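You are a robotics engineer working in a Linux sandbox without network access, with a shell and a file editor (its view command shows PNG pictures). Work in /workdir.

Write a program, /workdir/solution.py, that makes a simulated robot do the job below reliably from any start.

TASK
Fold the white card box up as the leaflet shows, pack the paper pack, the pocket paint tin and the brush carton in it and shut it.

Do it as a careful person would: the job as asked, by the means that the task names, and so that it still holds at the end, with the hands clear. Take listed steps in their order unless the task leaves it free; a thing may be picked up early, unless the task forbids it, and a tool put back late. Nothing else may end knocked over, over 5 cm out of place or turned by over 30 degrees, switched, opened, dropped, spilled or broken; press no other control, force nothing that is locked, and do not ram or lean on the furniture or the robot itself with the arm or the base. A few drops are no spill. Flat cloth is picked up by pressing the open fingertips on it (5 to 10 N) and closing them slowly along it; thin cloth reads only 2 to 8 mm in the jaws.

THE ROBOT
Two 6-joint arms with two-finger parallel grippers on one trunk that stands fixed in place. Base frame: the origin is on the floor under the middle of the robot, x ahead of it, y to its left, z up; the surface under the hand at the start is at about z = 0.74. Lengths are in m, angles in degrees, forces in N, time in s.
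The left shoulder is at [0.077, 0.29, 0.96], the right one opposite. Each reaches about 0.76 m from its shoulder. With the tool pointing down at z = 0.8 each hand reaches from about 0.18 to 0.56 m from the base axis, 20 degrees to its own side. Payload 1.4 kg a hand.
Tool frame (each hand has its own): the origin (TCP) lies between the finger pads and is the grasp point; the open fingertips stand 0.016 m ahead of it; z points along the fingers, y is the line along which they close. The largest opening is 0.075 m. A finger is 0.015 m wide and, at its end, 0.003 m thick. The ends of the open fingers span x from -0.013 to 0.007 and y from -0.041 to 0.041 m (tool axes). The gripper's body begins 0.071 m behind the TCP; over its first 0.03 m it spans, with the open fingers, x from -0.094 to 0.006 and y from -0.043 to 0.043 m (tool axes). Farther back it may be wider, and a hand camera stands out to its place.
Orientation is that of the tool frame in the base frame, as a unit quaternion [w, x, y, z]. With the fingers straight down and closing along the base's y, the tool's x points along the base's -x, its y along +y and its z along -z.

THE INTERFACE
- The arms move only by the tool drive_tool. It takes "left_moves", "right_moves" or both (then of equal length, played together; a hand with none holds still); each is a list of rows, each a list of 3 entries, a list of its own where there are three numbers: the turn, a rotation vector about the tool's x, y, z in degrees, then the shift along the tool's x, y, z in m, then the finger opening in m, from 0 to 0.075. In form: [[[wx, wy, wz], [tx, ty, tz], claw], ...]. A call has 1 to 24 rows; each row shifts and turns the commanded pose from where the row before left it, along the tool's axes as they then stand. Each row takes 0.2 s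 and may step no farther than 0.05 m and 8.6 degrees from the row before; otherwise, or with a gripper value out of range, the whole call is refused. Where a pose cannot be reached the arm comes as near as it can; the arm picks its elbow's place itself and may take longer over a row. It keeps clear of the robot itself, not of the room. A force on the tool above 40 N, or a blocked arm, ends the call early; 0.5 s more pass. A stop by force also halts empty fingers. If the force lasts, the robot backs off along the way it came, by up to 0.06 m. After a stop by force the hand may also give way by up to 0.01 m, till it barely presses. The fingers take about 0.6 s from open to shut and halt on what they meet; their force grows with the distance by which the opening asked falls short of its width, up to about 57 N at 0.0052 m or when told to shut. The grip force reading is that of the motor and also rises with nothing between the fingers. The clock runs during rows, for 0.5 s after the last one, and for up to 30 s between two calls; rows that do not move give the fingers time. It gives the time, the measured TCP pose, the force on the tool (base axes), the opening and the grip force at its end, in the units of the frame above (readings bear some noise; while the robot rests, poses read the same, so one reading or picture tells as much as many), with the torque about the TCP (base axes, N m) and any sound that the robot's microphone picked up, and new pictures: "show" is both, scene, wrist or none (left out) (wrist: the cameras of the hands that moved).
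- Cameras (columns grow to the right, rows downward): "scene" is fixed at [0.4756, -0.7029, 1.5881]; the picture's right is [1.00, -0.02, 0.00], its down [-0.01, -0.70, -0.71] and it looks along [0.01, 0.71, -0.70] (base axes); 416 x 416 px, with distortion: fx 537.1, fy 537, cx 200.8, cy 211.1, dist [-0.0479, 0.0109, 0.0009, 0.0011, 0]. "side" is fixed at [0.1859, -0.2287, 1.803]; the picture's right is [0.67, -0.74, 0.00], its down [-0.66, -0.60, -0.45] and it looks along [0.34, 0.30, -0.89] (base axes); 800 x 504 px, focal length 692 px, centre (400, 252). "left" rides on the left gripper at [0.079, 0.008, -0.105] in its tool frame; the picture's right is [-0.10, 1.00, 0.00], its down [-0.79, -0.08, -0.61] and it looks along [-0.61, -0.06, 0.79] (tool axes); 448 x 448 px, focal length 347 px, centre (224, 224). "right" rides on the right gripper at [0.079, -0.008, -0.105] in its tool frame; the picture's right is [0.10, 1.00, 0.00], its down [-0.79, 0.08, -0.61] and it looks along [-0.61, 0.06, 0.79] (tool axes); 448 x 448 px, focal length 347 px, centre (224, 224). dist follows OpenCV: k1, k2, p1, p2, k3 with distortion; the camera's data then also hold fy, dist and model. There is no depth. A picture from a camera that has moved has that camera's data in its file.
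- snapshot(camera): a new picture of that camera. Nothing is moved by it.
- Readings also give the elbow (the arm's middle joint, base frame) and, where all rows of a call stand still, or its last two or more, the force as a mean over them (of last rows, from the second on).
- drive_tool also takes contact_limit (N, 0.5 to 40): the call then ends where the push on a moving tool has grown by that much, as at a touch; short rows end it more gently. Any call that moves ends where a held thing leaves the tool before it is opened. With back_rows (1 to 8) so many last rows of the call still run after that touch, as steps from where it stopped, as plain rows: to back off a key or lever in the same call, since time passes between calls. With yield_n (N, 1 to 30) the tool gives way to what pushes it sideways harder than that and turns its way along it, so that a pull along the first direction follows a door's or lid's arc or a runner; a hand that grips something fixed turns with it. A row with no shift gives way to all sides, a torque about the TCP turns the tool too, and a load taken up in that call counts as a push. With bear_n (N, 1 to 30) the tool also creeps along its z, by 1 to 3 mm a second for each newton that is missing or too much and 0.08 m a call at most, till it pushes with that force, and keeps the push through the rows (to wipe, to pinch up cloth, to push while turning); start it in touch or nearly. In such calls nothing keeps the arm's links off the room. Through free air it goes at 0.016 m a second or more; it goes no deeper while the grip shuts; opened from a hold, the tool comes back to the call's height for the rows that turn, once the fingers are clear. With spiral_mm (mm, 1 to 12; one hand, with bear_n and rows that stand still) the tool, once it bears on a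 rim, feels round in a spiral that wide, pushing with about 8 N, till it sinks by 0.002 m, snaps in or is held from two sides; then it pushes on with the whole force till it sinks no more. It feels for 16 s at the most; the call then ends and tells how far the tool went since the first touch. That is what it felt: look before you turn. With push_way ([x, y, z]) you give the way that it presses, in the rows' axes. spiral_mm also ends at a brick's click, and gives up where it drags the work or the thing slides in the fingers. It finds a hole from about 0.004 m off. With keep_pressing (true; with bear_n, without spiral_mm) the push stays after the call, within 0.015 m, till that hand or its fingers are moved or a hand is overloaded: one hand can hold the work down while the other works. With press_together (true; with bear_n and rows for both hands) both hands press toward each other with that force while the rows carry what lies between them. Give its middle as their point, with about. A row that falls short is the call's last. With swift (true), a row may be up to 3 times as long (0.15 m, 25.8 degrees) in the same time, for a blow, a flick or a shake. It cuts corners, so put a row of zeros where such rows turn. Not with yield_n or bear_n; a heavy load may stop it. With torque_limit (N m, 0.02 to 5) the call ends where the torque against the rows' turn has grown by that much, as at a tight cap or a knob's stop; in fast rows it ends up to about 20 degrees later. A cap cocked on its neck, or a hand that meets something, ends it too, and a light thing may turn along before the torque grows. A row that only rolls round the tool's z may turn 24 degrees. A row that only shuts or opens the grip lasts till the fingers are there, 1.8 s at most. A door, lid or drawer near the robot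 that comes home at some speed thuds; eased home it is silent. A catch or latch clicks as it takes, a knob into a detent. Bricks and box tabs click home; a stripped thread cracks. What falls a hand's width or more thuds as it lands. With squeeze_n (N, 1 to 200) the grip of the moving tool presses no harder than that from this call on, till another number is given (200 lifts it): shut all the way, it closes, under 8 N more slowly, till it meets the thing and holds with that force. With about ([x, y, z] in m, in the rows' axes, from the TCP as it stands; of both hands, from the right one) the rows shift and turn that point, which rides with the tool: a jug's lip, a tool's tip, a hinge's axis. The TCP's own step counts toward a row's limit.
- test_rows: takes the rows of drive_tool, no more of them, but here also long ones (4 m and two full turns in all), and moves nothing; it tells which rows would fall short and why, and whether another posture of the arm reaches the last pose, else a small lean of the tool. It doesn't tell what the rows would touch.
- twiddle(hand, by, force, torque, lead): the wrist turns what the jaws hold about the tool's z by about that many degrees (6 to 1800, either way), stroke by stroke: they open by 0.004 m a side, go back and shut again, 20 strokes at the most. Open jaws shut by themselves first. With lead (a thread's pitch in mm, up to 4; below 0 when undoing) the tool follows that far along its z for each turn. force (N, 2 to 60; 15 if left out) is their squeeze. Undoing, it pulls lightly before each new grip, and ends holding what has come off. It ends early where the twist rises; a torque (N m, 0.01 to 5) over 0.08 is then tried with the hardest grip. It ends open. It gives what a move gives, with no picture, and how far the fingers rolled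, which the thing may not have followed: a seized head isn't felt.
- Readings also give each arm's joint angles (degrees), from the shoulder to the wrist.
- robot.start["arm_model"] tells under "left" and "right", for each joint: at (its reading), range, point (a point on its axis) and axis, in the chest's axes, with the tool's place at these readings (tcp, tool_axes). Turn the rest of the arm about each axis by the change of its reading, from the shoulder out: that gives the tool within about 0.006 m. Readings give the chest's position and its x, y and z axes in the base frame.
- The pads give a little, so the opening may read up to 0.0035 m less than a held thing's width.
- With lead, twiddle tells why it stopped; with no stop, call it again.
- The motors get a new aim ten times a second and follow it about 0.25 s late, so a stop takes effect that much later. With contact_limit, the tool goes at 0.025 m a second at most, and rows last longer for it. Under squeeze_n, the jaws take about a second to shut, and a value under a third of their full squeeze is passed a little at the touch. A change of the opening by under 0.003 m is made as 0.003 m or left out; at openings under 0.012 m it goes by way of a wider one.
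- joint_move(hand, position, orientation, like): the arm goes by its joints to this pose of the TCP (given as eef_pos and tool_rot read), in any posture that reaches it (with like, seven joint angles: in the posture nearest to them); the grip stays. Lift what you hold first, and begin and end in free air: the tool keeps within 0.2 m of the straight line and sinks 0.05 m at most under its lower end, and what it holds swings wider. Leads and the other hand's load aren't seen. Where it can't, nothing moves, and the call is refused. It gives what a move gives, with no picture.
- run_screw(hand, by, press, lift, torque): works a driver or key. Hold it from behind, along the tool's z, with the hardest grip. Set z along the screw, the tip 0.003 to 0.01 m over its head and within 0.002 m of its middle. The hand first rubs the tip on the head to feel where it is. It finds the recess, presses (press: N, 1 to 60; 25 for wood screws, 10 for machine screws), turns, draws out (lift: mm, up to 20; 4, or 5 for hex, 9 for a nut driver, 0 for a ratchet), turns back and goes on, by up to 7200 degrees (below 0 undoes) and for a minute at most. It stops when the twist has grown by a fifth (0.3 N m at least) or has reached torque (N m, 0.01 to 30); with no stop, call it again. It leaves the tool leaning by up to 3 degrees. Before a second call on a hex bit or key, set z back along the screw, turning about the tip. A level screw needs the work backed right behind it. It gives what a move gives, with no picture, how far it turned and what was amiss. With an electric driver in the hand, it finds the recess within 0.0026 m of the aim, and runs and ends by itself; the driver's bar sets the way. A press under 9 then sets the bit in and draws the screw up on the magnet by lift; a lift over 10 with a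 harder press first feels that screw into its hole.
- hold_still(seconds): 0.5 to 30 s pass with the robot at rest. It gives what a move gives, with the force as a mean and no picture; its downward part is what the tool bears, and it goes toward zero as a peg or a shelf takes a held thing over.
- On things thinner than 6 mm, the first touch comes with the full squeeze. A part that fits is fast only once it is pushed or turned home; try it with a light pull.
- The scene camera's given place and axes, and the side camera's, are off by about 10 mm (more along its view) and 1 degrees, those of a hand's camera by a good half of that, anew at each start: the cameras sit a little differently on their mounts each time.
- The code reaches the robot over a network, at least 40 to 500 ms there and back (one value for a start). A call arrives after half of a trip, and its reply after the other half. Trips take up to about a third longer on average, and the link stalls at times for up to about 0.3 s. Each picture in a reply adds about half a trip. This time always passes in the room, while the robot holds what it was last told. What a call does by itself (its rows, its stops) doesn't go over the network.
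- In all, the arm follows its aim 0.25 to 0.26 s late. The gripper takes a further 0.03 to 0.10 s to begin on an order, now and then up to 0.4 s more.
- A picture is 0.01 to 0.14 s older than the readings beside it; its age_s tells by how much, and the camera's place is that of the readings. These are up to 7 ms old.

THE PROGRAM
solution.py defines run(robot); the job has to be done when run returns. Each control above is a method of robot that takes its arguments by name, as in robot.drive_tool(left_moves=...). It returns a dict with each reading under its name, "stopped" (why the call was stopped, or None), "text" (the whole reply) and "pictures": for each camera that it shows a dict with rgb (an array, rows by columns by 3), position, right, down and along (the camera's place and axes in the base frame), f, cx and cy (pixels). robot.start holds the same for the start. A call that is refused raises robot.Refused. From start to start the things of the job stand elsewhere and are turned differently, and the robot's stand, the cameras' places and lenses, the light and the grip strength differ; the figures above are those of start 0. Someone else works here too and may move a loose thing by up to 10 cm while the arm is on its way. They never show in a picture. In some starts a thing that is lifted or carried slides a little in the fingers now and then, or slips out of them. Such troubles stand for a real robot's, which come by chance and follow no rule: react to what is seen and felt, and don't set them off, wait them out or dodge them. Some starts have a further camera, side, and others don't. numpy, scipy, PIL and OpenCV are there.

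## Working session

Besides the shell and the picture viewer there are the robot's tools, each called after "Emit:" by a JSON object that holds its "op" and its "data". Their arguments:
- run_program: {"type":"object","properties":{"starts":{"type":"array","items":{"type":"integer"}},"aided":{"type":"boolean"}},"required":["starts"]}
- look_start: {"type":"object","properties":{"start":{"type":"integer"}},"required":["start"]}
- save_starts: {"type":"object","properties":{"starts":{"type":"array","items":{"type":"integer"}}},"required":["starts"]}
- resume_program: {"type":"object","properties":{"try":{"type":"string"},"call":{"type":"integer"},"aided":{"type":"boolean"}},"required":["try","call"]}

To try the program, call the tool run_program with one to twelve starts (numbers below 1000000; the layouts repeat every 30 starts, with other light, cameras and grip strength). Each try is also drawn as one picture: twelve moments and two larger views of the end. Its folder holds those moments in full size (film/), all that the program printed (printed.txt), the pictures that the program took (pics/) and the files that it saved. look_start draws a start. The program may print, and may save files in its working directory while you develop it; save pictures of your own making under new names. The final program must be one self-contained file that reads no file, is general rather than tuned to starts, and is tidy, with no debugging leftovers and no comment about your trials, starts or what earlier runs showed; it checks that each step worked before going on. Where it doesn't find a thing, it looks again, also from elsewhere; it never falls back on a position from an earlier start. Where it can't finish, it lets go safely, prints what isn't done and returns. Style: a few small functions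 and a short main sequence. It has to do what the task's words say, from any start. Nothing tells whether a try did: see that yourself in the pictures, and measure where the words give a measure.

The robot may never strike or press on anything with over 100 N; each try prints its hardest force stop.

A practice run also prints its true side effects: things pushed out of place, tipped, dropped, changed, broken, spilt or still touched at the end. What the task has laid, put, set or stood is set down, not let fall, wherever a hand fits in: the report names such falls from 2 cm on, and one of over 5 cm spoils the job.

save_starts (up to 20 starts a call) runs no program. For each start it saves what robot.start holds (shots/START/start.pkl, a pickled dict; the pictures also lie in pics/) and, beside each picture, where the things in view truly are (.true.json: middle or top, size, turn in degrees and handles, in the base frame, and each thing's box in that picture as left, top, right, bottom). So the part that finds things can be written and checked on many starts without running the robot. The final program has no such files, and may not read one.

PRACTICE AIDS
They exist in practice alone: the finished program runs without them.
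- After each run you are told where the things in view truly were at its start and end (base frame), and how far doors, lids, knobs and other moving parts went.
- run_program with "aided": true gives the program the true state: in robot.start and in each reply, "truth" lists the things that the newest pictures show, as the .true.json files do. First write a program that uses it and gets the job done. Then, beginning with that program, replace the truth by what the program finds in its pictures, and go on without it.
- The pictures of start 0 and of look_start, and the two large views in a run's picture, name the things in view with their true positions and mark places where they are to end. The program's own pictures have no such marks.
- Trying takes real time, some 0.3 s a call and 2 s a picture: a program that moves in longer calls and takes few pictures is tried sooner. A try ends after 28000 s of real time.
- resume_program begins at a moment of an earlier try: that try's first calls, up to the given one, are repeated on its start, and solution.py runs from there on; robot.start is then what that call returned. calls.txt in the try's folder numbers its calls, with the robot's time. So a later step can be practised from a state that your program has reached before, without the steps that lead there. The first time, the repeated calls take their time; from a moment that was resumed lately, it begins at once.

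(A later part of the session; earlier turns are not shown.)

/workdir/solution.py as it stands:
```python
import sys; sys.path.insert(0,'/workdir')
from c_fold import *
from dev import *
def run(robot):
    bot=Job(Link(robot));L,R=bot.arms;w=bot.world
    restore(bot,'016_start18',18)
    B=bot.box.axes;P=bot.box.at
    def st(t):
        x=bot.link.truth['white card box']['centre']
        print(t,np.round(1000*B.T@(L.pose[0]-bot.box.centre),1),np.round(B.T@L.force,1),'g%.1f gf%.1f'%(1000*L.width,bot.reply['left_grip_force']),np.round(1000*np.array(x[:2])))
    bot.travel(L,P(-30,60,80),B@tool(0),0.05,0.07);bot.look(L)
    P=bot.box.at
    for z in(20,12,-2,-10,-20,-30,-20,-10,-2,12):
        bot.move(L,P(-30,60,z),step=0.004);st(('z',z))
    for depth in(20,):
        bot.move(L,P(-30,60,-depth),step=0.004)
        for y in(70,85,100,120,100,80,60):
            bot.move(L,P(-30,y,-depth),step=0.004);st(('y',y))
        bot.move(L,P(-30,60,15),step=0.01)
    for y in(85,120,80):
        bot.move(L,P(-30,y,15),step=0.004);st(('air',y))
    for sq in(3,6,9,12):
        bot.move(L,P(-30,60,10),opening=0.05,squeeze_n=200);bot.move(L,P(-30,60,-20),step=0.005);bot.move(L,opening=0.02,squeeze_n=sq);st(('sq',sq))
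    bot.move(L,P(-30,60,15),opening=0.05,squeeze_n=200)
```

Emit:
{"op": "resume_program", "data": {"try": "016_start18", "call": 18, "aided": true}}

```text
start 18: the program ran to its end; ended at 115 s after 37 calls; force stops 0; side effects: none; picture: runs/021_start18/film.png
truly, at the start (base frame, m): white card box middle [0.425, 0.082, 0.741], turned 0.0 degrees; paper pack middle [0.293, -0.107, 0.748], turned 147.0 degrees; white card box inside top [0.425, 0.083, 0.743], turned 0.0 degrees; pocket paint tin middle [0.311, -0.221, 0.749], turned -162.0 degrees; brush carton middle [0.585, -0.137, 0.748], turned -134.0 degrees; white card box left side middle [0.313, 0.081, 0.741], turned to 0.0 degrees (shut 90.0, open 0.0); white card box left back ear middle [0.313, 0.182, 0.741], turned to 0.0 degrees (shut 90.0, open 0.0); white card box left front ear middle [0.313, -0.021, 0.741], turned to -0.0 degrees (shut 90.0, open 0.0); white card box back wall middle [0.424, 0.183, 0.741], turned to -0.0 degrees (shut 90.0, open 0.0); white card box front wall middle [0.425, -0.02, 0.741], turned to -0.0 degrees (shut 90.0, open 0.0); white card box wall top middle [0.425, -0.049, 0.741], turned to -0.0 degrees (shut 90.0, open 0.0); white card box left lid wing middle [0.323, 0.283, 0.741], turned to 0.0 degrees (shut 90.0, open 0.0); white card box inner wall middle [0.425, -0.077, 0.741], turned to -0.0 degrees (shut 90.0, open 0.0); white card box lid middle [0.424, 0.28, 0.741], turned to 0.0 degrees (shut 90.0, open 0.0); white card box right side middle [0.536, 0.082, 0.741], turned to 0.0 degrees (shut 90.0, open 0.0); white card box right back ear middle [0.536, 0.183, 0.741], turned to 0.0 degrees (shut 90.0, open 0.0)
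truly, at the end (base frame, m): white card box middle [0.433, 0.1, 0.742], turned 1.0 degrees; paper pack middle [0.293, -0.107, 0.748], turned 147.0 degrees; white card box inside top [0.433, 0.102, 0.743], turned 1.0 degrees; pocket paint tin middle [0.311, -0.221, 0.749], turned -162.0 degrees; brush carton middle [0.585, -0.137, 0.748], turned -134.0 degrees; white card box back wall middle [0.431, 0.202, 0.742], turned to -0.0 degrees (shut 90.0, open 0.0); white card box left side middle [0.321, 0.099, 0.742], turned to 0.0 degrees (shut 90.0, open 0.0); white card box left back ear middle [0.32, 0.2, 0.742], turned to 0.0 degrees (shut 90.0, open 0.0); white card box front wall middle [0.434, -0.001, 0.742], turned to 0.0 degrees (shut 90.0, open 0.0); white card box right side middle [0.544, 0.102, 0.742], turned to 0.0 degrees (shut 90.0, open 0.0); white card box left front ear middle [0.323, -0.004, 0.742], turned to 0.0 degrees (shut 90.0, open 0.0); white card box right back ear middle [0.543, 0.203, 0.742], turned to 0.0 degrees (shut 90.0, open 0.0); white card box lid middle [0.43, 0.299, 0.742], turned to 0.0 degrees (shut 90.0, open 0.0); white card box wall top middle [0.435, -0.03, 0.742], turned to -0.0 degrees (shut 90.0, open 0.0); white card box left lid wing middle [0.328, 0.3, 0.742], turned to 0.0 degrees (shut 90.0, open 0.0); white card box inner wall middle [0.435, -0.058, 0.742], turned to -0.0 degrees (shut 90.0, open 0.0)
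truly, parts that move: white card box left side turns from 90 (shut) to 0 (open) degrees: 0 at the start, 0 to 0 on the way, 0 at the end; white card box left back ear turns from 90 (shut) to 0 (open) degrees: 0 at the start, 0 to 0 on the way, 0 at the end; white card box left front ear turns from 90 (shut) to 0 (open) degrees: -0 at the start, -0 to -0 on the way, 0 at the end; white card box back wall turns from 90 (shut) to 0 (open) degrees: -0 at the start, -0 to -0 on the way, -0 at the end; white card box front wall turns from 90 (shut) to 0 (open) degrees: -0 at the start, -0 to -0 on the way, 0 at the end; white card box wall top turns from 90 (shut) to 0 (open) degrees: -0 at the start, -0 to -0 on the way, -0 at the end; white card box left lid wing turns from 90 (shut) to 0 (open) degrees: 0 at the start, 0 to 0 on the way, 0 at the end; white card box inner wall turns from 90 (shut) to 0 (open) degrees: -0 at the start, -0 to -0 on the way, -0 at the end
('z', 20) [-31.2  60.   19.3] [ 0.3 -0.5  1.2] g50.0 gf0.1 [425.  82.]
('z', 12) [-31.6  60.   11.3] [-0.6 -0.1  1.1] g50.0 gf0.0 [425.  82.]
('z', -2) [-31.7  60.3   2.4] [-0.8 -0.7  4.6] g50.0 gf0.0 [425.  82.]
('z', -10) [-31.9  60.6   1.5] [-0.2  0.2  9.4] g50.0 gf0.1 [425.  82.]
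('z', -20) [-32.   60.1   0.5] [-1.7  1.3 14.2] g50.0 gf0.1 [425.  82.]
('z', -30) [-32.2  60.2  -0.2] [-2.9  2.  20. ] g50.0 gf0.1 [425.  82.]
('z', -20) [-31.8  60.5   2.2] [-3.8  0.4  7. ] g50.0 gf0.1 [425.  82.]
('z', -10) [-31.2  60.4   2.8] [-3.6  1.2  2.4] g50.0 gf0.1 [425.  82.]
('z', -2) [-29.4  60.7   3.9] [-1.2  0.8 -0.7] g50.0 gf0.0 [425.  82.]
('z', 12) [-30.2  61.6   9.2] [-0.8  0.8 -2.8] g50.0 gf0.1 [425.  82.]
('y', 70) [-29.8  62.4   2.2] [ 0.6 -3.4 10.6] g49.7 gf0.0 [425.  82.]
('y', 85) [-29.6  64.2   3.3] [ 1.3 -5.1 10.7] g49.7 gf0.0 [425.  82.]
('y', 100) [-26.7  75.6   3.5] [ 1.5 -6.7 10.5] g49.3 gf0.0 [428.  91.]
('y', 120) [-23.   95.1   3.6] [ 1.7 -6.1 10.2] g49.3 gf0.0 [432. 108.]
('y', 100) [-23.8  91.8   1. ] [-2.3 -0.4 13.5] g49.7 gf0.1 [432. 109.]
('y', 80) [-24.2  88.5   1.2] [-2.1  4.1 13.3] g49.7 gf0.1 [432. 109.]
('y', 60) [-23.8  82.8   2.9] [-2.3  6.6 13.9] g49.3 gf0.1 [432. 105.]
('air', 85) [-29.   88.5  11.9] [ 2.8 -2.  -1. ] g50.0 gf0.0 [432.  99.]
('air', 120) [-29.1 124.1  12.2] [ 2.4 -2.8 -0.8] g50.0 gf0.1 [432.  99.]
('air', 80) [-29.6  84.9  13.5] [-2.7  1.1  0.5] g50.0 gf0.1 [432.  99.]
('sq', 3) [-31.3  60.3   0.5] [-2.3  2.1 16. ] g33.9 gf2.2 [432. 100.]
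('sq', 6) [-30.5  60.4   0.7] [-1.3  1.7 15. ] g42.0 gf3.4 [432.  99.]
('sq', 9) [-28.5  60.4   0.7] [-2.   1.5 15.6] g45.1 gf5.9 [432.  99.]
('sq', 12) [-27.9  58.9   0.6] [-0.2  1.9 16.1] g22.4 gf5.1 [433.  99.]
```

```bash
cd /workdir && ls && wc -l c_*.py dev.py solution.py && cat c_arm.py
```

```text
__pycache__
apex.py
armfit.py
c_arm.py
c_box.py
c_fold.py
c_job.py
c_see.py
dev.py
fits.pkl
flat.py
lib.py
mont.py
pics
refine.py
runs
shots
solution.py
start0
t_find.py
t_reach.py
t_top.py
v
  276 c_arm.py
  132 c_box.py
   65 c_fold.py
   76 c_job.py
  269 c_see.py
   58 dev.py
   24 solution.py
  900 total
import re

import cv2
import numpy as np
from scipy.ndimage import map_coordinates
from scipy.optimize import nnls
from scipy.spatial.transform import Rotation

TABLE = 0.74
OPEN = 0.075
TIP = np.array([0.002, 0.0, 0.016])      # middle of the fingertips in the tool frame
UP = np.array([0.0, 0.0, 1.0])


class Failed(Exception):
    """A step could not be completed."""


# ---------------------------------------------------------------- geometry

def unit(v):
    v = np.asarray(v, float)
    return v / np.linalg.norm(v)


def turn(rotvec):
    return cv2.Rodrigues(np.asarray(rotvec, float))[0]


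def rotvec(R):
    return Rotation.from_matrix(R).as_rotvec()


def about(axis, degrees):
    return turn(unit(axis) * np.radians(degrees))


def yaw(degrees):
    return about(UP, degrees)


def squared(R):
    u, _, vt = np.linalg.svd(np.asarray(R, float))
    return u @ vt


def wrap(degrees):
    return (degrees + 180.0) % 360.0 - 180.0


def cross(a, b):
    return a[..., [1, 2, 0]] * b[..., [2, 0, 1]] - a[..., [2, 0, 1]] * b[..., [1, 2, 0]]


def tool(blade, lean=0.0, toward=0.0):
    """Fingers down with their slanted edge toward azimuth blade, tips then leaned toward an azimuth."""
    a = np.radians(toward)
    return about([np.sin(a), -np.cos(a), 0], lean) @ yaw(blade) @ np.diag([-1.0, 1.0, -1.0])


# ---------------------------------------------------------------- arms

class Arm:
    """Kinematics of one arm, with the errors of its joint readings and its friction."""

    JOINTS = [0, 1, 3, 4, 5, 6]
    LAG = np.array([0.35, 1.25, 0.8, 0.55, 0.7, 0.6])
    # joint zeros and their drift with posture (deg), sag (deg per N m), camera turn (deg) and shift (mm)
    SPREAD = np.array([1.2, 1.5, 1.5, 2.0, 2.0, 1.5, 0.12, 0.12, 0.15, 0.25, 0.25, 0.25,
                       0.12, 0.2, 0.5, 0.6, 0.6, 0.6, 4.5, 4.5, 4.5])

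    def __init__(self, start, name):
        model, chest = start["arm_model"][name], np.array(start["chest position"])
        self.name = name
        self.zero = np.array(model["at"])[self.JOINTS]
        self.low, self.high = np.array(model["range"])[self.JOINTS].T
        self.low[2] = 22.0                   # a stretched elbow moves in jerks
        self.points = np.array(model["point"])[self.JOINTS] + chest
        self.axes = np.array([unit(model["axis"][j]) for j in self.JOINTS])
        self.home = squared(np.array(model["tool_axes"]).T)
        self.home_tip = np.array(model["tcp"]) + chest + self.home @ TIP
        self.error = np.zeros(len(self.SPREAD))
        self.q = self.zero.copy()
        self.read(start)
        self.command = self.forward(self.q)[:2]
        self.aim = self.q.copy()
        self.heading = np.zeros(6)
        self.trim = np.zeros(6)
        self.opening = min(self.width, OPEN)

    def forward(self, q):
        R, t, points, axes = np.eye(3), np.zeros(3), [], []
        for point, axis, angle in zip(self.points, self.axes, np.radians(q - self.zero)):
            points.append(R @ point + t)
            axes.append(R @ axis)
            step = turn(axis * angle)
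            t, R = R @ (point - step @ point) + t, R @ step
        return R @ self.home_tip + t, R @ self.home, np.array(points), np.array(axes)

    def inverse(self, tip, R, q):
        """Joint angles for a fingertip pose, and by how much they miss it."""
        for _ in range(50):
            p, S, points, axes = self.forward(q)
            miss = np.r_[tip - p, 0.2 * rotvec(R @ S.T)]
            if np.abs(miss).max() < 2e-5:
                break
            J = np.r_[cross(axes, p - points).T, 0.2 * axes.T]
            step = np.degrees(np.linalg.solve(J.T @ J + 2e-5 * np.eye(6), J.T @ miss))
            moved = np.clip(q + step * min(1.0, 25 / np.abs(step).max()), self.low, self.high)
            if np.abs(moved - q).max() < 1e-3:
                break
            q = moved
        return q, np.linalg.norm(miss)

    def load(self, q):
        """Gravity torque on the shoulder, elbow and wrist."""
        _, R, points, axes = self.forward(q)
        masses = [(1.2, (points[1] + points[2]) / 2), (0.9, (points[2] + points[3]) / 2),
                  (0.45, points[4]), (1.0, points[5] + 0.05 * R[:, 2])]
        return np.array([sum(axes[j] @ cross(c - points[j], -9.8 * m * UP) for m, c in masses[j - 1:])
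                         for j in (1, 2, 3)])

    def bend(self, load, error=None):
        """True minus read joint angles."""
        error = self.error if error is None else error
        return error[:6] + error[6:12] + np.r_[0, error[12:15] * load, 0, 0]

    def true_pose(self, q):
        return self.forward(q + self.bend(self.load(q)))[:2]

    def limbs(self):
        """Balls (x, y, z, radius) that cover the arm."""
        tip, R, points, _ = self.forward(self.q + self.bend(self.load(self.q)))
        hand = [tip + R @ p for p in ([0, 0, -0.13], [0.08, 0, -0.12], [-0.065, 0, -0.1], [0, 0, -0.015])]
        rods = [(points[1], points[2], 0.05), (points[2], points[3], 0.05), (points[3], points[4], 0.055),
                (points[4], hand[0], 0.05), (hand[0], hand[1], 0.035), (hand[0], hand[2], 0.05),
                (hand[2], hand[3], 0.012 + self.width / 2)]
        return np.array([[*p, radius] for a, b, radius in rods for p in np.linspace(a, b, 6)])

    def solve(self, tip, R, near):
        q, miss = self.inverse(tip, R, near + self.error[:6])
        return q - self.bend(self.load(q)), miss

    def posture(self, tip, R):
        """Joint angles for a fingertip pose, found afresh, or None if it is out of reach."""
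        out = tip - 0.2 * R[:, 2] - self.points[0]
        seed = np.array([np.degrees(np.arctan2(out[1], out[0])) * self.axes[0, 2], 45, 90, 45, 90, 0.0])
        S = self.forward(seed)[1]
        seed[5] = np.clip(np.degrees(rotvec(S.T @ R) @ S.T @ self.forward(seed)[3][5]), -110, 110)
        q, miss = self.solve(tip, R, seed)
        return q if miss < 0.0005 and np.all((q > self.low + 2) & (q < self.high - 2)) else None

    def read(self, reply):
        angles = np.array(reply[self.name + "_joint angles"])[self.JOINTS]
        R = self.forward(angles)[1]
        self.q = self.inverse(np.array(reply[self.name + "_eef_pos"]) + R @ TIP, R, angles)[0]
        self.width = reply[self.name + "_grip_width"]
        self.force = np.array(reply[self.name + "_ft_force"])

    @property
    def pose(self):
        return self.true_pose(self.q)

    @property
    def goal(self):
        return self.true_pose(self.aim)

    def track(self, waypoints, step, swing):
        """Joint angles and openings along straight lines through (tip, orientation, opening)."""
        (p, R), opening, q, out = self.goal, self.opening, self.aim, []
        for p1, R1, opening1 in waypoints:
            p1, R1 = p if p1 is None else p1, R if R1 is None else R1
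            opening = opening if opening1 is None else opening1
            twist = rotvec(R.T @ R1)
            count = max(1, int(np.ceil(max(np.linalg.norm(p1 - p) / step,
                                           np.degrees(np.linalg.norm(twist)) / swing) - 1e-3)))
            for share in np.arange(1, count + 1) / count:
                q, miss = self.solve(p + (p1 - p) * share, R @ turn(twist * share), q)
                if miss > 0.004:
                    print('    unreachable', self.name, np.round(q), round(miss, 4))
                out.append((q, opening))
            p, R = p1, R1
        return out

    def row(self, q, opening):
        """The next row toward joint angles q; each joint is led by its friction lag."""
        moving = np.abs(q - self.aim) > 0.04
        heading = np.where(moving, np.sign(q - self.aim), self.heading)
        self.trim = np.where((heading == self.heading) & (np.abs(q - self.aim) < 2.0), self.trim, 0.0)
        self.heading = heading
        p1, R1 = self.forward(np.clip(q + self.trim + self.LAG * heading, self.low + 0.3, self.high - 0.3))[:2]
        p, R = self.command
        twist, shift = np.degrees(rotvec(R.T @ R1)), R.T @ (p1 - R1 @ TIP - p + R @ TIP)
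        twist *= min(1.0, 8.5 / (np.linalg.norm(twist) + 1e-9))
        shift *= min(1.0, 0.049 / (np.linalg.norm(shift) + 1e-9))
        R1 = R @ turn(np.radians(twist))
        self.command = (p - R @ TIP + R @ shift + R1 @ TIP, R1)
        self.aim, self.opening = q, float(np.clip(opening, 0.0, OPEN))
        return [twist.tolist(), shift.tolist(), self.opening]


def eased(q0, track):
    """The track with its last rows slowed down, so that the arm does not overshoot."""
    q1, opening = track[-1]
    q0 = track[-2][0] if len(track) > 1 else q0
    size = np.abs(q1 - q0).max()
    shares = [0.6, 0.9] if size > 2.0 else [0.75] if size > 0.8 else []
    return track[:-1] + [(q0 + share * (q1 - q0), opening) for share in shares] + track[-1:]


class Robot:
    """Both arms, moved by the true poses of their fingertips."""

    def __init__(self, link):
        self.link = link
        self.left, self.right = Arm(link.start, "left"), Arm(link.start, "right")
        self.arms = (self.left, self.right)
        self.reply = link.start

    def take(self, reply):
        self.reply = reply
        for arm in self.arms:
            arm.read(reply)

    def play(self, tracks, **options):
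        """Send the tracks; False if the robot stopped or held an arm back."""
        count = max(map(len, tracks.values()))
        for first in range(0, count, 24):
            rows = {arm.name + "_moves": [arm.row(*track[min(k, len(track) - 1)])
                                          for k in range(first, min(first + 24, count))]
                    for arm, track in tracks.items()}
            self.take(self.link.drive_tool(**rows, **options))
            if self.reply["stopped"] or "out of reach" in self.reply["text"]:
                for arm in tracks:
                    arm.command, arm.aim, arm.heading = arm.forward(arm.q)[:2], arm.q, np.zeros(6)
                return False
        return True

    def follow(self, paths, step=0.03, swing=6.0, **options):
        return self.play({arm: eased(arm.aim, arm.track(path, step, swing)) for arm, path in paths.items()}, **options)

    def move(self, arm, tip=None, R=None, opening=None, **options):
        return self.follow({arm: [(tip, R, opening)]}, **options)

    def settle(self, arm, tolerance=0.001, tries=4):
        """Nudge the joints until the fingertips lie where they were aimed."""
        aim = arm.aim
        target = arm.forward(aim)[0]
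        arm.aim, arm.trim = aim + arm.trim, np.zeros(6)
        for _ in range(tries):
            p, _, points, axes = arm.forward(arm.q)
            if np.linalg.norm(target - p) < tolerance:
                break
            J = np.radians(cross(axes, p - points).T) * 1000
            best = None
            for against in (np.zeros(6, bool), *np.eye(6, dtype=bool)[:5], arm.heading * (aim - arm.q) < -0.15):
                way = np.where(against | (arm.heading == 0), np.sign(aim - arm.q + 1e-9), arm.heading)
                step, cost = nnls(np.r_[J * way, 1.2 * np.eye(6)], np.r_[1000 * (target - p), 1.2 * way * (aim - arm.q)])
                cost += 0.5 * np.sum(way != arm.heading)
                if best is None or cost < best[0]:
                    best = cost, way, step
            _, way, step = best
            same = way == arm.heading
            arm.aim = np.where(same, arm.aim + way * step, arm.q + way * (step - 0.2 * arm.LAG))
            arm.heading = way
            self.play({arm: [(arm.aim, arm.opening)]})
        arm.trim, arm.aim = arm.aim - aim, aim

    def swing(self, arm, q, opening=None):
        """Go straight through the joint angles, in free air."""
        path = np.linspace(arm.aim, q, 12)
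        poses = [arm.forward(step)[:2] for step in path]
        count = 1 + int(11 * max(max(np.linalg.norm(b[0] - a[0]) / 0.04, np.linalg.norm(rotvec(a[1].T @ b[1])) / 0.125)
                                 for a, b in zip(poses, poses[1:])))
        opening = arm.opening if opening is None else opening
        return self.play({arm: eased(arm.aim, [(step, opening) for step in np.linspace(arm.aim, q, count + 1)[1:]])})
```

```bash
cd /workdir && cat c_box.py c_job.py c_fold.py dev.py solution.py
```

```text
from c_arm import *

# ---------------------------------------------------------------- the box

CARD = 0.0028


def mirrored(corners):
    return [(-x, y) for x, y in corners[::-1]]


def whole(half):
    return half + mirrored(half)


def pair(name, parent, pivot, axis, corners):
    """A panel on the right of the blank and its twin on the left."""
    twin = parent.replace("right", "left")
    return {"right " + name: (parent, pivot, axis, corners),
            "left " + name: (twin, (-pivot[0], pivot[1]), (axis[0], -axis[1]), mirrored(corners))}


# Panels of the flat blank in mm, x across and y toward the lid: parent, point and axis of the crease, corners.
PANELS = {
    "base": (None, (0, 0), (1, 0), whole([(86.5, -76.5), (86.5, 76.5)])),
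    **pair("side", "base", (86.5, 0), (0, -1), [(86.5, -73.2), (136.2, -73.2), (136.2, 73.2), (86.5, 73.2)]),
    **pair("front ear", "right side", (112, -73.2), (-1, 0),
           [(89.5, -132.1), (124.1, -132.1), (134.3, -112), (134.3, -73.2), (89.5, -73.2)]),
    **pair("back ear", "right side", (112, 73.2), (1, 0),
           [(89.3, 73.2), (134.2, 73.2), (134.2, 111.4), (124.1, 131.4), (89.3, 131.4)]),
    "front": ("base", (0, -76.5), (-1, 0), whole([(87.5, -126.6), (87.3, -76.5)])),
    "top": ("front", (0, -126.6), (-1, 0), whole([(83.4, -133.5), (83.4, -126.6)])),
    "inner": ("top", (0, -133.5), (-1, 0),
              whole([(31, -180.2), (32, -183.2), (62, -183.2), (63, -180.2), (80.6, -180.2), (83.3, -133.5)])),
    "back": ("base", (0, 76.5), (1, 0), whole([(86.2, 76.5), (86.2, 126.5)])),
    "lid": ("back", (0, 126.5), (1, 0), whole([(82.1, 126.5), (82.1, 269.6)])),
    **pair("wing", "lid", (82.1, 198), (0, -1), [(82.1, 132.7), (90.5, 136.2), (99.2, 141.8), (108.7, 153.2),
                                                  (116.6, 166.6), (123, 180.1), (122.7, 246.9), (82.1, 263.1)]),
    "flap": ("lid", (0, 269.6), (1, 0), whole([(76.3, 269.6), (64.3, 311)])),
}
SLOT = [(29, -71.2), (29, -66.9), (65, -66.9), (65, -71.2)]
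NAMES = list(PANELS)


class Blank:
    """The shape of the blank: a map of its panels and points along their edges."""

    SCALE, MARGIN = 2000, 0.33

    def __init__(self):
        size = int(2 * self.MARGIN * self.SCALE)
        self.map = np.full((size, size), -1, np.int16)
        outlines = [(k, PANELS[name][3]) for k, name in enumerate(NAMES)] + [(0, SLOT), (0, mirrored(SLOT))]
        for n, (k, corners) in enumerate(outlines):
            cv2.fillPoly(self.map, [self.cell(np.array(corners) / 1000)], k if n < len(NAMES) else -1)
        points, normals, owners = [], [], []
        for k, corners in outlines:
            for a, b in zip(np.array(corners), np.roll(corners, -1, axis=0)):
                length = np.linalg.norm(b - a)
                count = int(length / 4.2)
                for along in 1.5 + (np.arange(count) + 0.5) / max(count, 1) * (length - 3):
                    points.append([*(a + (b - a) * along / length) / 1000, 0])
                    normals.append([(b - a)[1] / length, (a - b)[0] / length, 0])
                    owners.append(k)
        self.points, self.normals, self.owners = np.array(points), np.array(normals), np.array(owners)
        beyond = self.panel_at(self.points + 0.0012 * self.normals)
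        self.crease = np.where(beyond < 0, -1, np.maximum(beyond, self.owners))
        self.carries = np.eye(len(NAMES), dtype=bool)
        for k, name in enumerate(NAMES[1:], 1):
            self.carries[:, k] |= self.carries[:, NAMES.index(PANELS[name][0])]

    def cell(self, points):
        return np.clip(np.rint((points[..., :2] + self.MARGIN) * self.SCALE), 0, len(self.map) - 1).astype(np.int32)

    def panel_at(self, points):
        cells = self.cell(points)
        return self.map[cells[..., 1], cells[..., 0]]


BLANK = Blank()


class Box:
    """The box at a place (x, y in mm, yaw) with its creases at given angles."""

    def __init__(self, place, angles):
        self.centre, self.axes = np.array([place[0] / 1000, place[1] / 1000, TABLE]), yaw(place[2])
        self.yaw, self.angles = place[2], np.array(angles, float)
        turns, shifts = [self.axes], [self.centre + CARD / 2 * UP]
        pivots, hinges = [self.centre], [UP]
        for name, angle in zip(NAMES[1:], self.angles[1:]):
            parent, pivot, axis, _ = PANELS[name]
            R, t = turns[NAMES.index(parent)], shifts[NAMES.index(parent)]
            pivots.append(R @ [pivot[0] / 1000, pivot[1] / 1000, 0] + t)
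            hinges.append(R @ [*axis, 0])
            turns.append(R @ about([*axis, 0], angle))
            shifts.append(pivots[-1] - turns[-1] @ [pivot[0] / 1000, pivot[1] / 1000, 0])
        self.turns, self.shifts, self.pivots, self.hinges = map(np.array, (turns, shifts, pivots, hinges))

    def __getitem__(self, name):
        return self.angles[NAMES.index(name)]

    def at(self, x, y, z=0.0):
        """A point given in mm in the box's axes, above the table."""
        return self.centre + self.axes @ [x, y, z] / 1000

    def first_hit(self, origin, rays):
        """The panel that each ray meets first, or -1."""
        local = np.einsum("kji,nj->kni", self.turns, rays)
        start = np.einsum("kji,kj->ki", self.turns, origin - self.shifts)[:, None]
        reach = -start[..., 2] / np.where(np.abs(local[..., 2]) < 1e-9, 1e-9, local[..., 2])
        met = BLANK.panel_at(start + reach[..., None] * local) == np.arange(len(NAMES))[:, None]
        reach = np.where(met & (reach > 0), reach, np.inf)
        return np.where(np.isfinite(reach.min(0)), reach.argmin(0), -1)

    def edges(self, camera):
        """Edge points that a camera sees: place, direction, panel, and whether no card lies behind them."""
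        use = (BLANK.crease < 0) | (self.angles[BLANK.crease] > 30)
        owners = BLANK.owners[use]
        R = self.turns[owners]
        middle = np.einsum("nij,nj->ni", R, BLANK.points[use]) + self.shifts[owners]
        outward = np.einsum("nij,nj->ni", R, BLANK.normals[use])
        rays = middle - camera.position
        facing = np.sum(R[:, :, 2] * rays, axis=1) / np.linalg.norm(rays, axis=1)
        points = middle - np.sign(facing)[:, None] * R[:, :, 2] * CARD / 2
        along = cross(R[:, :, 2], outward) * -np.sign(facing)[:, None]
        seen = (np.abs(facing) > 0.08) & camera.sees(points)
        seen[seen] = self.first_hit(camera.position, (rays - 0.002 * outward)[seen]) == owners[seen]
        aside = cross(along[seen], -rays[seen])
        aside *= 0.0015 / np.linalg.norm(aside, axis=1, keepdims=True)
        free = self.first_hit(camera.position, rays[seen] + aside) < 0
        return points[seen], along[seen], owners[seen], free
from c_see import *

# ---------------------------------------------------------------- moving about and looking

PARK = {"left": (0.20, 0.47, 0.97), "right": (0.20, -0.47, 0.97)}


def azimuth(vector):
    return np.degrees(np.arctan2(vector[1], vector[0]))


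def first_reachable(arm, choices):
    """The first list of (tip, orientation, ...) poses that the arm reaches all of."""
    for poses in choices:
        if all(arm.posture(*pose[:2]) is not None for pose in poses):
            return poses
    raise Failed(f"the {arm.name} hand does not reach there")


class Job(Robot):
    def __init__(self, link):
        super().__init__(link)
        self.world = World(self)
        self.fixed = [name for name in ("side", "scene") if name in link.start["pictures"]]

    @property
    def box(self):
        return self.world.box

    def picture(self, name):
        return Picture(name, self.link.snapshot(camera=name)["pictures"][name], self)

    def rise(self, arm, height):
        tip, R = arm.goal
        if tip[2] < TABLE + height - 0.003:
            self.move(arm, np.r_[tip[:2], TABLE + height], R)

    def travel(self, arm, tip, R, opening=None, height=0.1):
        """Go to a pose by way of free air."""
        self.rise(arm, height)
        above = np.r_[tip[:2], max(tip[2], TABLE + height)]
        q = arm.posture(above, R)
        if q is None or not self.swing(arm, q, opening):
            raise Failed(f"the {arm.name} hand cannot get there")
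        if tip[2] < above[2] - 0.001:
            self.move(arm, tip, R)

    def park(self, arm, height=0.1):
        tip = np.array(PARK[arm.name])
        self.travel(arm, tip, tool(azimuth(tip - arm.points[0])), OPEN, height)

    def look(self, arm):
        """Bring the estimate up to date from a hand's camera."""
        picture = self.picture(arm.name)
        self.world.observe(picture)
        self.shown = picture
        return picture

    def calibrate(self, arm, target):
        """Learn the arm's errors from several views of the blank."""
        ahead = azimuth(target - arm.points[0])
        reach = np.linalg.norm((target - arm.points[0])[:2])
        pictures = []
        for radius, height, roll, lean, aside in ((-0.06, 0.17, 0, 5, 0), (0.0, 0.13, 70, 15, 30), (0.02, 0.1, -70, 15, -30),
                                                  (-0.1, 0.1, 0, 20, 0)):
            tip = arm.points[0] * [1, 1, 0] + yaw(ahead) @ [min(reach, 0.45) + radius, 0, TABLE + height]
            self.travel(arm, tip, tool(ahead + roll, lean, ahead + aside), OPEN)
            pictures.append(self.look(arm))
            print('  cal', arm.name, np.round(self.world.last, 2))
        self.world.observe_fingertips(pictures)

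    def pin(self, arm, point, toward, lean=30, opening=0.06):
        """Hold the card down with both fingertips."""
        R = tool(toward, lean, toward)
        self.travel(arm, point + 0.02 * UP, R, opening)
        self.move(arm, point - 0.014 * UP, step=0.01)
from c_job import *

# ---------------------------------------------------------------- folding


class Crease:
    """A panel whose crease lies on the table, seen in a cut across the crease."""

    def __init__(self, box, name, along, width):
        k = NAMES.index(name)
        self.axis = box.hinges[k]
        self.out = cross(UP, self.axis)
        way = box.axes[:, 1] if abs(self.axis @ box.axes[:, 1]) > 0.5 else box.axes[:, 0]
        self.origin = box.pivots[k] + along / 1000 * way
        self.width = width

    def point(self, out, up):
        """A point out from the crease and up from the table, in mm."""
        return np.r_[self.origin[:2], TABLE] + (out * self.out + up * UP) / 1000

    def arc(self, angle, radius, behind=0.0):
        """A point on the panel folded to an angle, or behind it."""
        return self.origin + about(self.axis, angle) @ (radius * self.out - behind * UP) / 1000

    def hand(self, blade, lean):
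        """Jaws across the crease, turned about it the way that the panel folds."""
        return about(self.axis, lean) @ tool(azimuth(blade * self.axis))


def stroke(crease, angle, most):
    """Where the inner fingertip pins, and the leans and openings that fold a panel on from an angle."""
    width, polar = crease.width, lambda a: np.array([np.cos(np.radians(a)), np.sin(np.radians(a))])
    edge = width * polar(angle) - [0, 1.4]
    inset = np.sqrt(68 ** 2 - edge[1] ** 2) - edge[0]
    first = max(-2.3, azimuth(edge + [inset, 0]) - 17)
    height = (edge + [inset, 0]) @ polar(first + 90)
    steps = []
    for lean in np.linspace(first, max(most, first), 8):
        slope = np.arcsin(min((height + inset * polar(lean)[1]) / width, 0.95))
        steps.append((lean, inset * polar(lean)[0] + width * np.cos(slope)))
    if np.degrees(slope) > 38:
        steps += [(lean, gap) for gap in np.arange(steps[-1][1] - 6, 14, -6)]
    return inset, steps


def fold(bot, arm, crease, blade, angle, most=35, deep=20, more=8, squeeze=7):
    inset, steps = stroke(crease, angle, most)

    def pose(lean, gap, depth):
        inner = crease.point(-inset, 2.8 - depth)
        return inner + about(crease.axis, lean) @ crease.out * gap / 2000, crease.hand(blade, lean)

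    lean, gap = steps[0]
    bot.move(arm, *pose(lean, 75, -45), opening=OPEN)
    bot.move(arm, *pose(lean, 75, -8), step=0.02)
    bot.move(arm, *pose(lean, 75, deep), step=0.008)
    status(bot, 'pressed %.0f %.0f'%(inset,lean), [arm])
    bot.move(arm, *pose(lean, gap, deep), opening=(gap - 7) / 1000, squeeze_n=squeeze)
    for part in (steps[1:4], steps[4:8], steps[8:]):
      if part:
        bot.follow({arm: [(*pose(lean, gap, deep + more), (gap - 7) / 1000) for lean, gap in part]})
        status(bot, '  %.0f %.0f'%part[-1], [arm])
    lean, gap = steps[-1]
    bot.follow({arm: [(*pose(lean, gap, -5), None), (*pose(min(lean, 15), 75, -25), OPEN), (*pose(0, 60, -65), None)]}, squeeze_n=200)
from dev import status
import pickle, numpy as np
np.set_printoptions(precision=4,suppress=True,linewidth=200)
SHORT={'left side':'L','right side':'R','left back ear':'LB','right back ear':'RB','left front ear':'LF','right front ear':'RF','back wall':'back','front wall':'front','wall top':'top','inner wall':'inner','lid':'lid','lid flap':'flap','left lid wing':'LW','right lid wing':'RW'}
class Link:
    """wraps the robot: counts calls, keeps the newest truth, prints remarks"""
    def __init__(s,robot,n=0):
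        s.r=robot;s.start=robot.start;s.Refused=robot.Refused;s.n=n;s.truth={};s.seen={};s.note(robot.start)
    def note(s,r):
        for t in r.get('truth') or []:
            k=t['name'].replace('white card box ','');k=SHORT.get(k,k);s.truth[k]=t;s.seen[k]=s.n
    def __getattr__(s,name):
        def call(**kw):
            s.n+=1;r=getattr(s.r,name)(**kw);s.note(r)
            if r['stopped']: print('  STOP',s.n,r['stopped'][:200])
            if name!='test_rows':
              for l in r['text'].split('\n'):
                if any(w in l for w in('short','sound','heard','click','thud')): print('  !',s.n,l[:220])
            return r
        return call
    def angles(s): return ' '.join('%s=%.0f%s'%(k,t['now'],'' if s.seen[k]==s.n else '?') for k,t in s.truth.items() if 'now' in t and abs(t['now'])>0.5)
    def box(s):
        t=s.truth['white card box'];c=np.array(t['centre']);c[2]=0.74
        a=np.radians(t['yaw']);return c,np.array([[np.cos(a),-np.sin(a),0],[np.sin(a),np.cos(a),0],[0,0,1]])
def status(bot,t='',arms=None):
    L=bot.link;c,B=L.box();x=L.truth['white card box']
    f=lambda a:'%s%s F%s g%.0f'%(a.name[0],np.round(1000*B.T@(a.pose[0]-c),1),np.round(B.T@a.force).astype(int),1000*a.width)
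    print(L.n,t,*[f(a) for a in arms or bot.arms],L.angles(),'|',x['centre'],x['yaw'],x['tilt'])
def snap(bot,*cams):
    for c in cams: r=bot.link.snapshot(camera=c)
    return r['pictures'].get(c)
def save(bot,extra=None):
    pickle.dump(([a.__dict__ for a in bot.arms],extra,bot.link.truth),open(f'state_{bot.link.n}.pkl','wb'));print('saved at',bot.link.n)
def restore(bot,run,n):
    A,extra,truth=pickle.load(open(f'/workdir/runs/{run}/state_{n}.pkl','rb'))
    for a,d in zip(bot.arms,A): a.__dict__.update(d)
    bot.link.n=n;bot.link.seen={**{k:0 for k in truth},**{k:n for k in bot.link.truth}};bot.link.truth={**truth,**bot.link.truth};return extra
CAL18={'left':[-1.4,1.4,-1.,3.9,-1.,-0.6,-0.02,-0.4,1.04,0.7,-0.1,-0.4,5.5,-2,-1.7],'right':[0.2,2.,-1.1,1.3,2.2,0.7,-0.09,-0.02,0.2,-0.2,0.1,0.7,-8.6,-1.3,3.5]}
def draw(w,p,scale=1):
    import cv2
    px,n,free,_,_=w.linearise(p,w.state);im=cv2.resize(p.rgb[...,::-1].copy(),None,fx=scale,fy=scale)
    for u,k,f in zip((px+0.5)*scale-0.5,n,free):
        cv2.line(im,tuple(np.rint(u*16).astype(int)),tuple(np.rint((u+2*k)*16).astype(int)),(0,0,255) if f else (255,0,0),1,cv2.LINE_AA,4)
    return im
import os,time
START=int(os.getcwd().split('start')[-1]) if 'start' in os.getcwd() else -1
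def save(bot,extra=None):
    w=bot.world
    pickle.dump(([a.__dict__ for a in bot.arms],{k:v for k,v in bot.__dict__.items() if k not in('link','left','right','arms','reply','world','shown')},bot.link.truth,w.state,w.cover),open(f'state_{bot.link.n}.pkl','wb'));print('saved at',bot.link.n)
def restore(bot,run,n):
    A,extra,truth,x,P=pickle.load(open(f'/workdir/runs/{run}/state_{n}.pkl','rb'))
    for a,d in zip(bot.arms,A): a.__dict__.update(d)
    bot.__dict__.update(extra);bot.world.cover=P;bot.world.publish(x)
    bot.link.n=n;bot.link.seen={**{k:0 for k in truth},**{k:n for k in bot.link.truth}};bot.link.truth={**truth,**bot.link.truth}
def status(bot,t='',arms=None):
    L=bot.link;c,B=bot.box.centre,bot.box.axes;x=L.truth.get('white card box')
    f=lambda a:'%s%s F%s g%.0f'%(a.name[0],np.round(1000*B.T@(a.pose[0]-c)).astype(int),np.round(B.T@a.force).astype(int),1000*a.width)
    e='' if not x else '| %.0f %.0f %.0f t%s'%(1000*(x['centre'][0]-c[0]),1000*(x['centre'][1]-c[1]),(x['yaw']-bot.box.yaw+180)%360-180,x['tilt'])
    print(L.n,t,*[f(a) for a in arms or []],L.angles(),e)
import sys; sys.path.insert(0,'/workdir')
from c_fold import *
from dev import *
def run(robot):
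    bot=Job(Link(robot));L,R=bot.arms;w=bot.world
    restore(bot,'016_start18',18)
    B=bot.box.axes;P=bot.box.at
    def st(t):
        x=bot.link.truth['white card box']['centre']
        print(t,np.round(1000*B.T@(L.pose[0]-bot.box.centre),1),np.round(B.T@L.force,1),'g%.1f gf%.1f'%(1000*L.width,bot.reply['left_grip_force']),np.round(1000*np.array(x[:2])))
    bot.travel(L,P(-30,60,80),B@tool(0),0.05,0.07);bot.look(L)
    P=bot.box.at
    for z in(20,12,-2,-10,-20,-30,-20,-10,-2,12):
        bot.move(L,P(-30,60,z),step=0.004);st(('z',z))
    for depth in(20,):
        bot.move(L,P(-30,60,-depth),step=0.004)
        for y in(70,85,100,120,100,80,60):
            bot.move(L,P(-30,y,-depth),step=0.004);st(('y',y))
        bot.move(L,P(-30,60,15),step=0.01)
    for y in(85,120,80):
        bot.move(L,P(-30,y,15),step=0.004);st(('air',y))
    for sq in(3,6,9,12):
        bot.move(L,P(-30,60,10),opening=0.05,squeeze_n=200);bot.move(L,P(-30,60,-20),step=0.005);bot.move(L,opening=0.02,squeeze_n=sq);st(('sq',sq))
    bot.move(L,P(-30,60,15),opening=0.05,squeeze_n=200)
```

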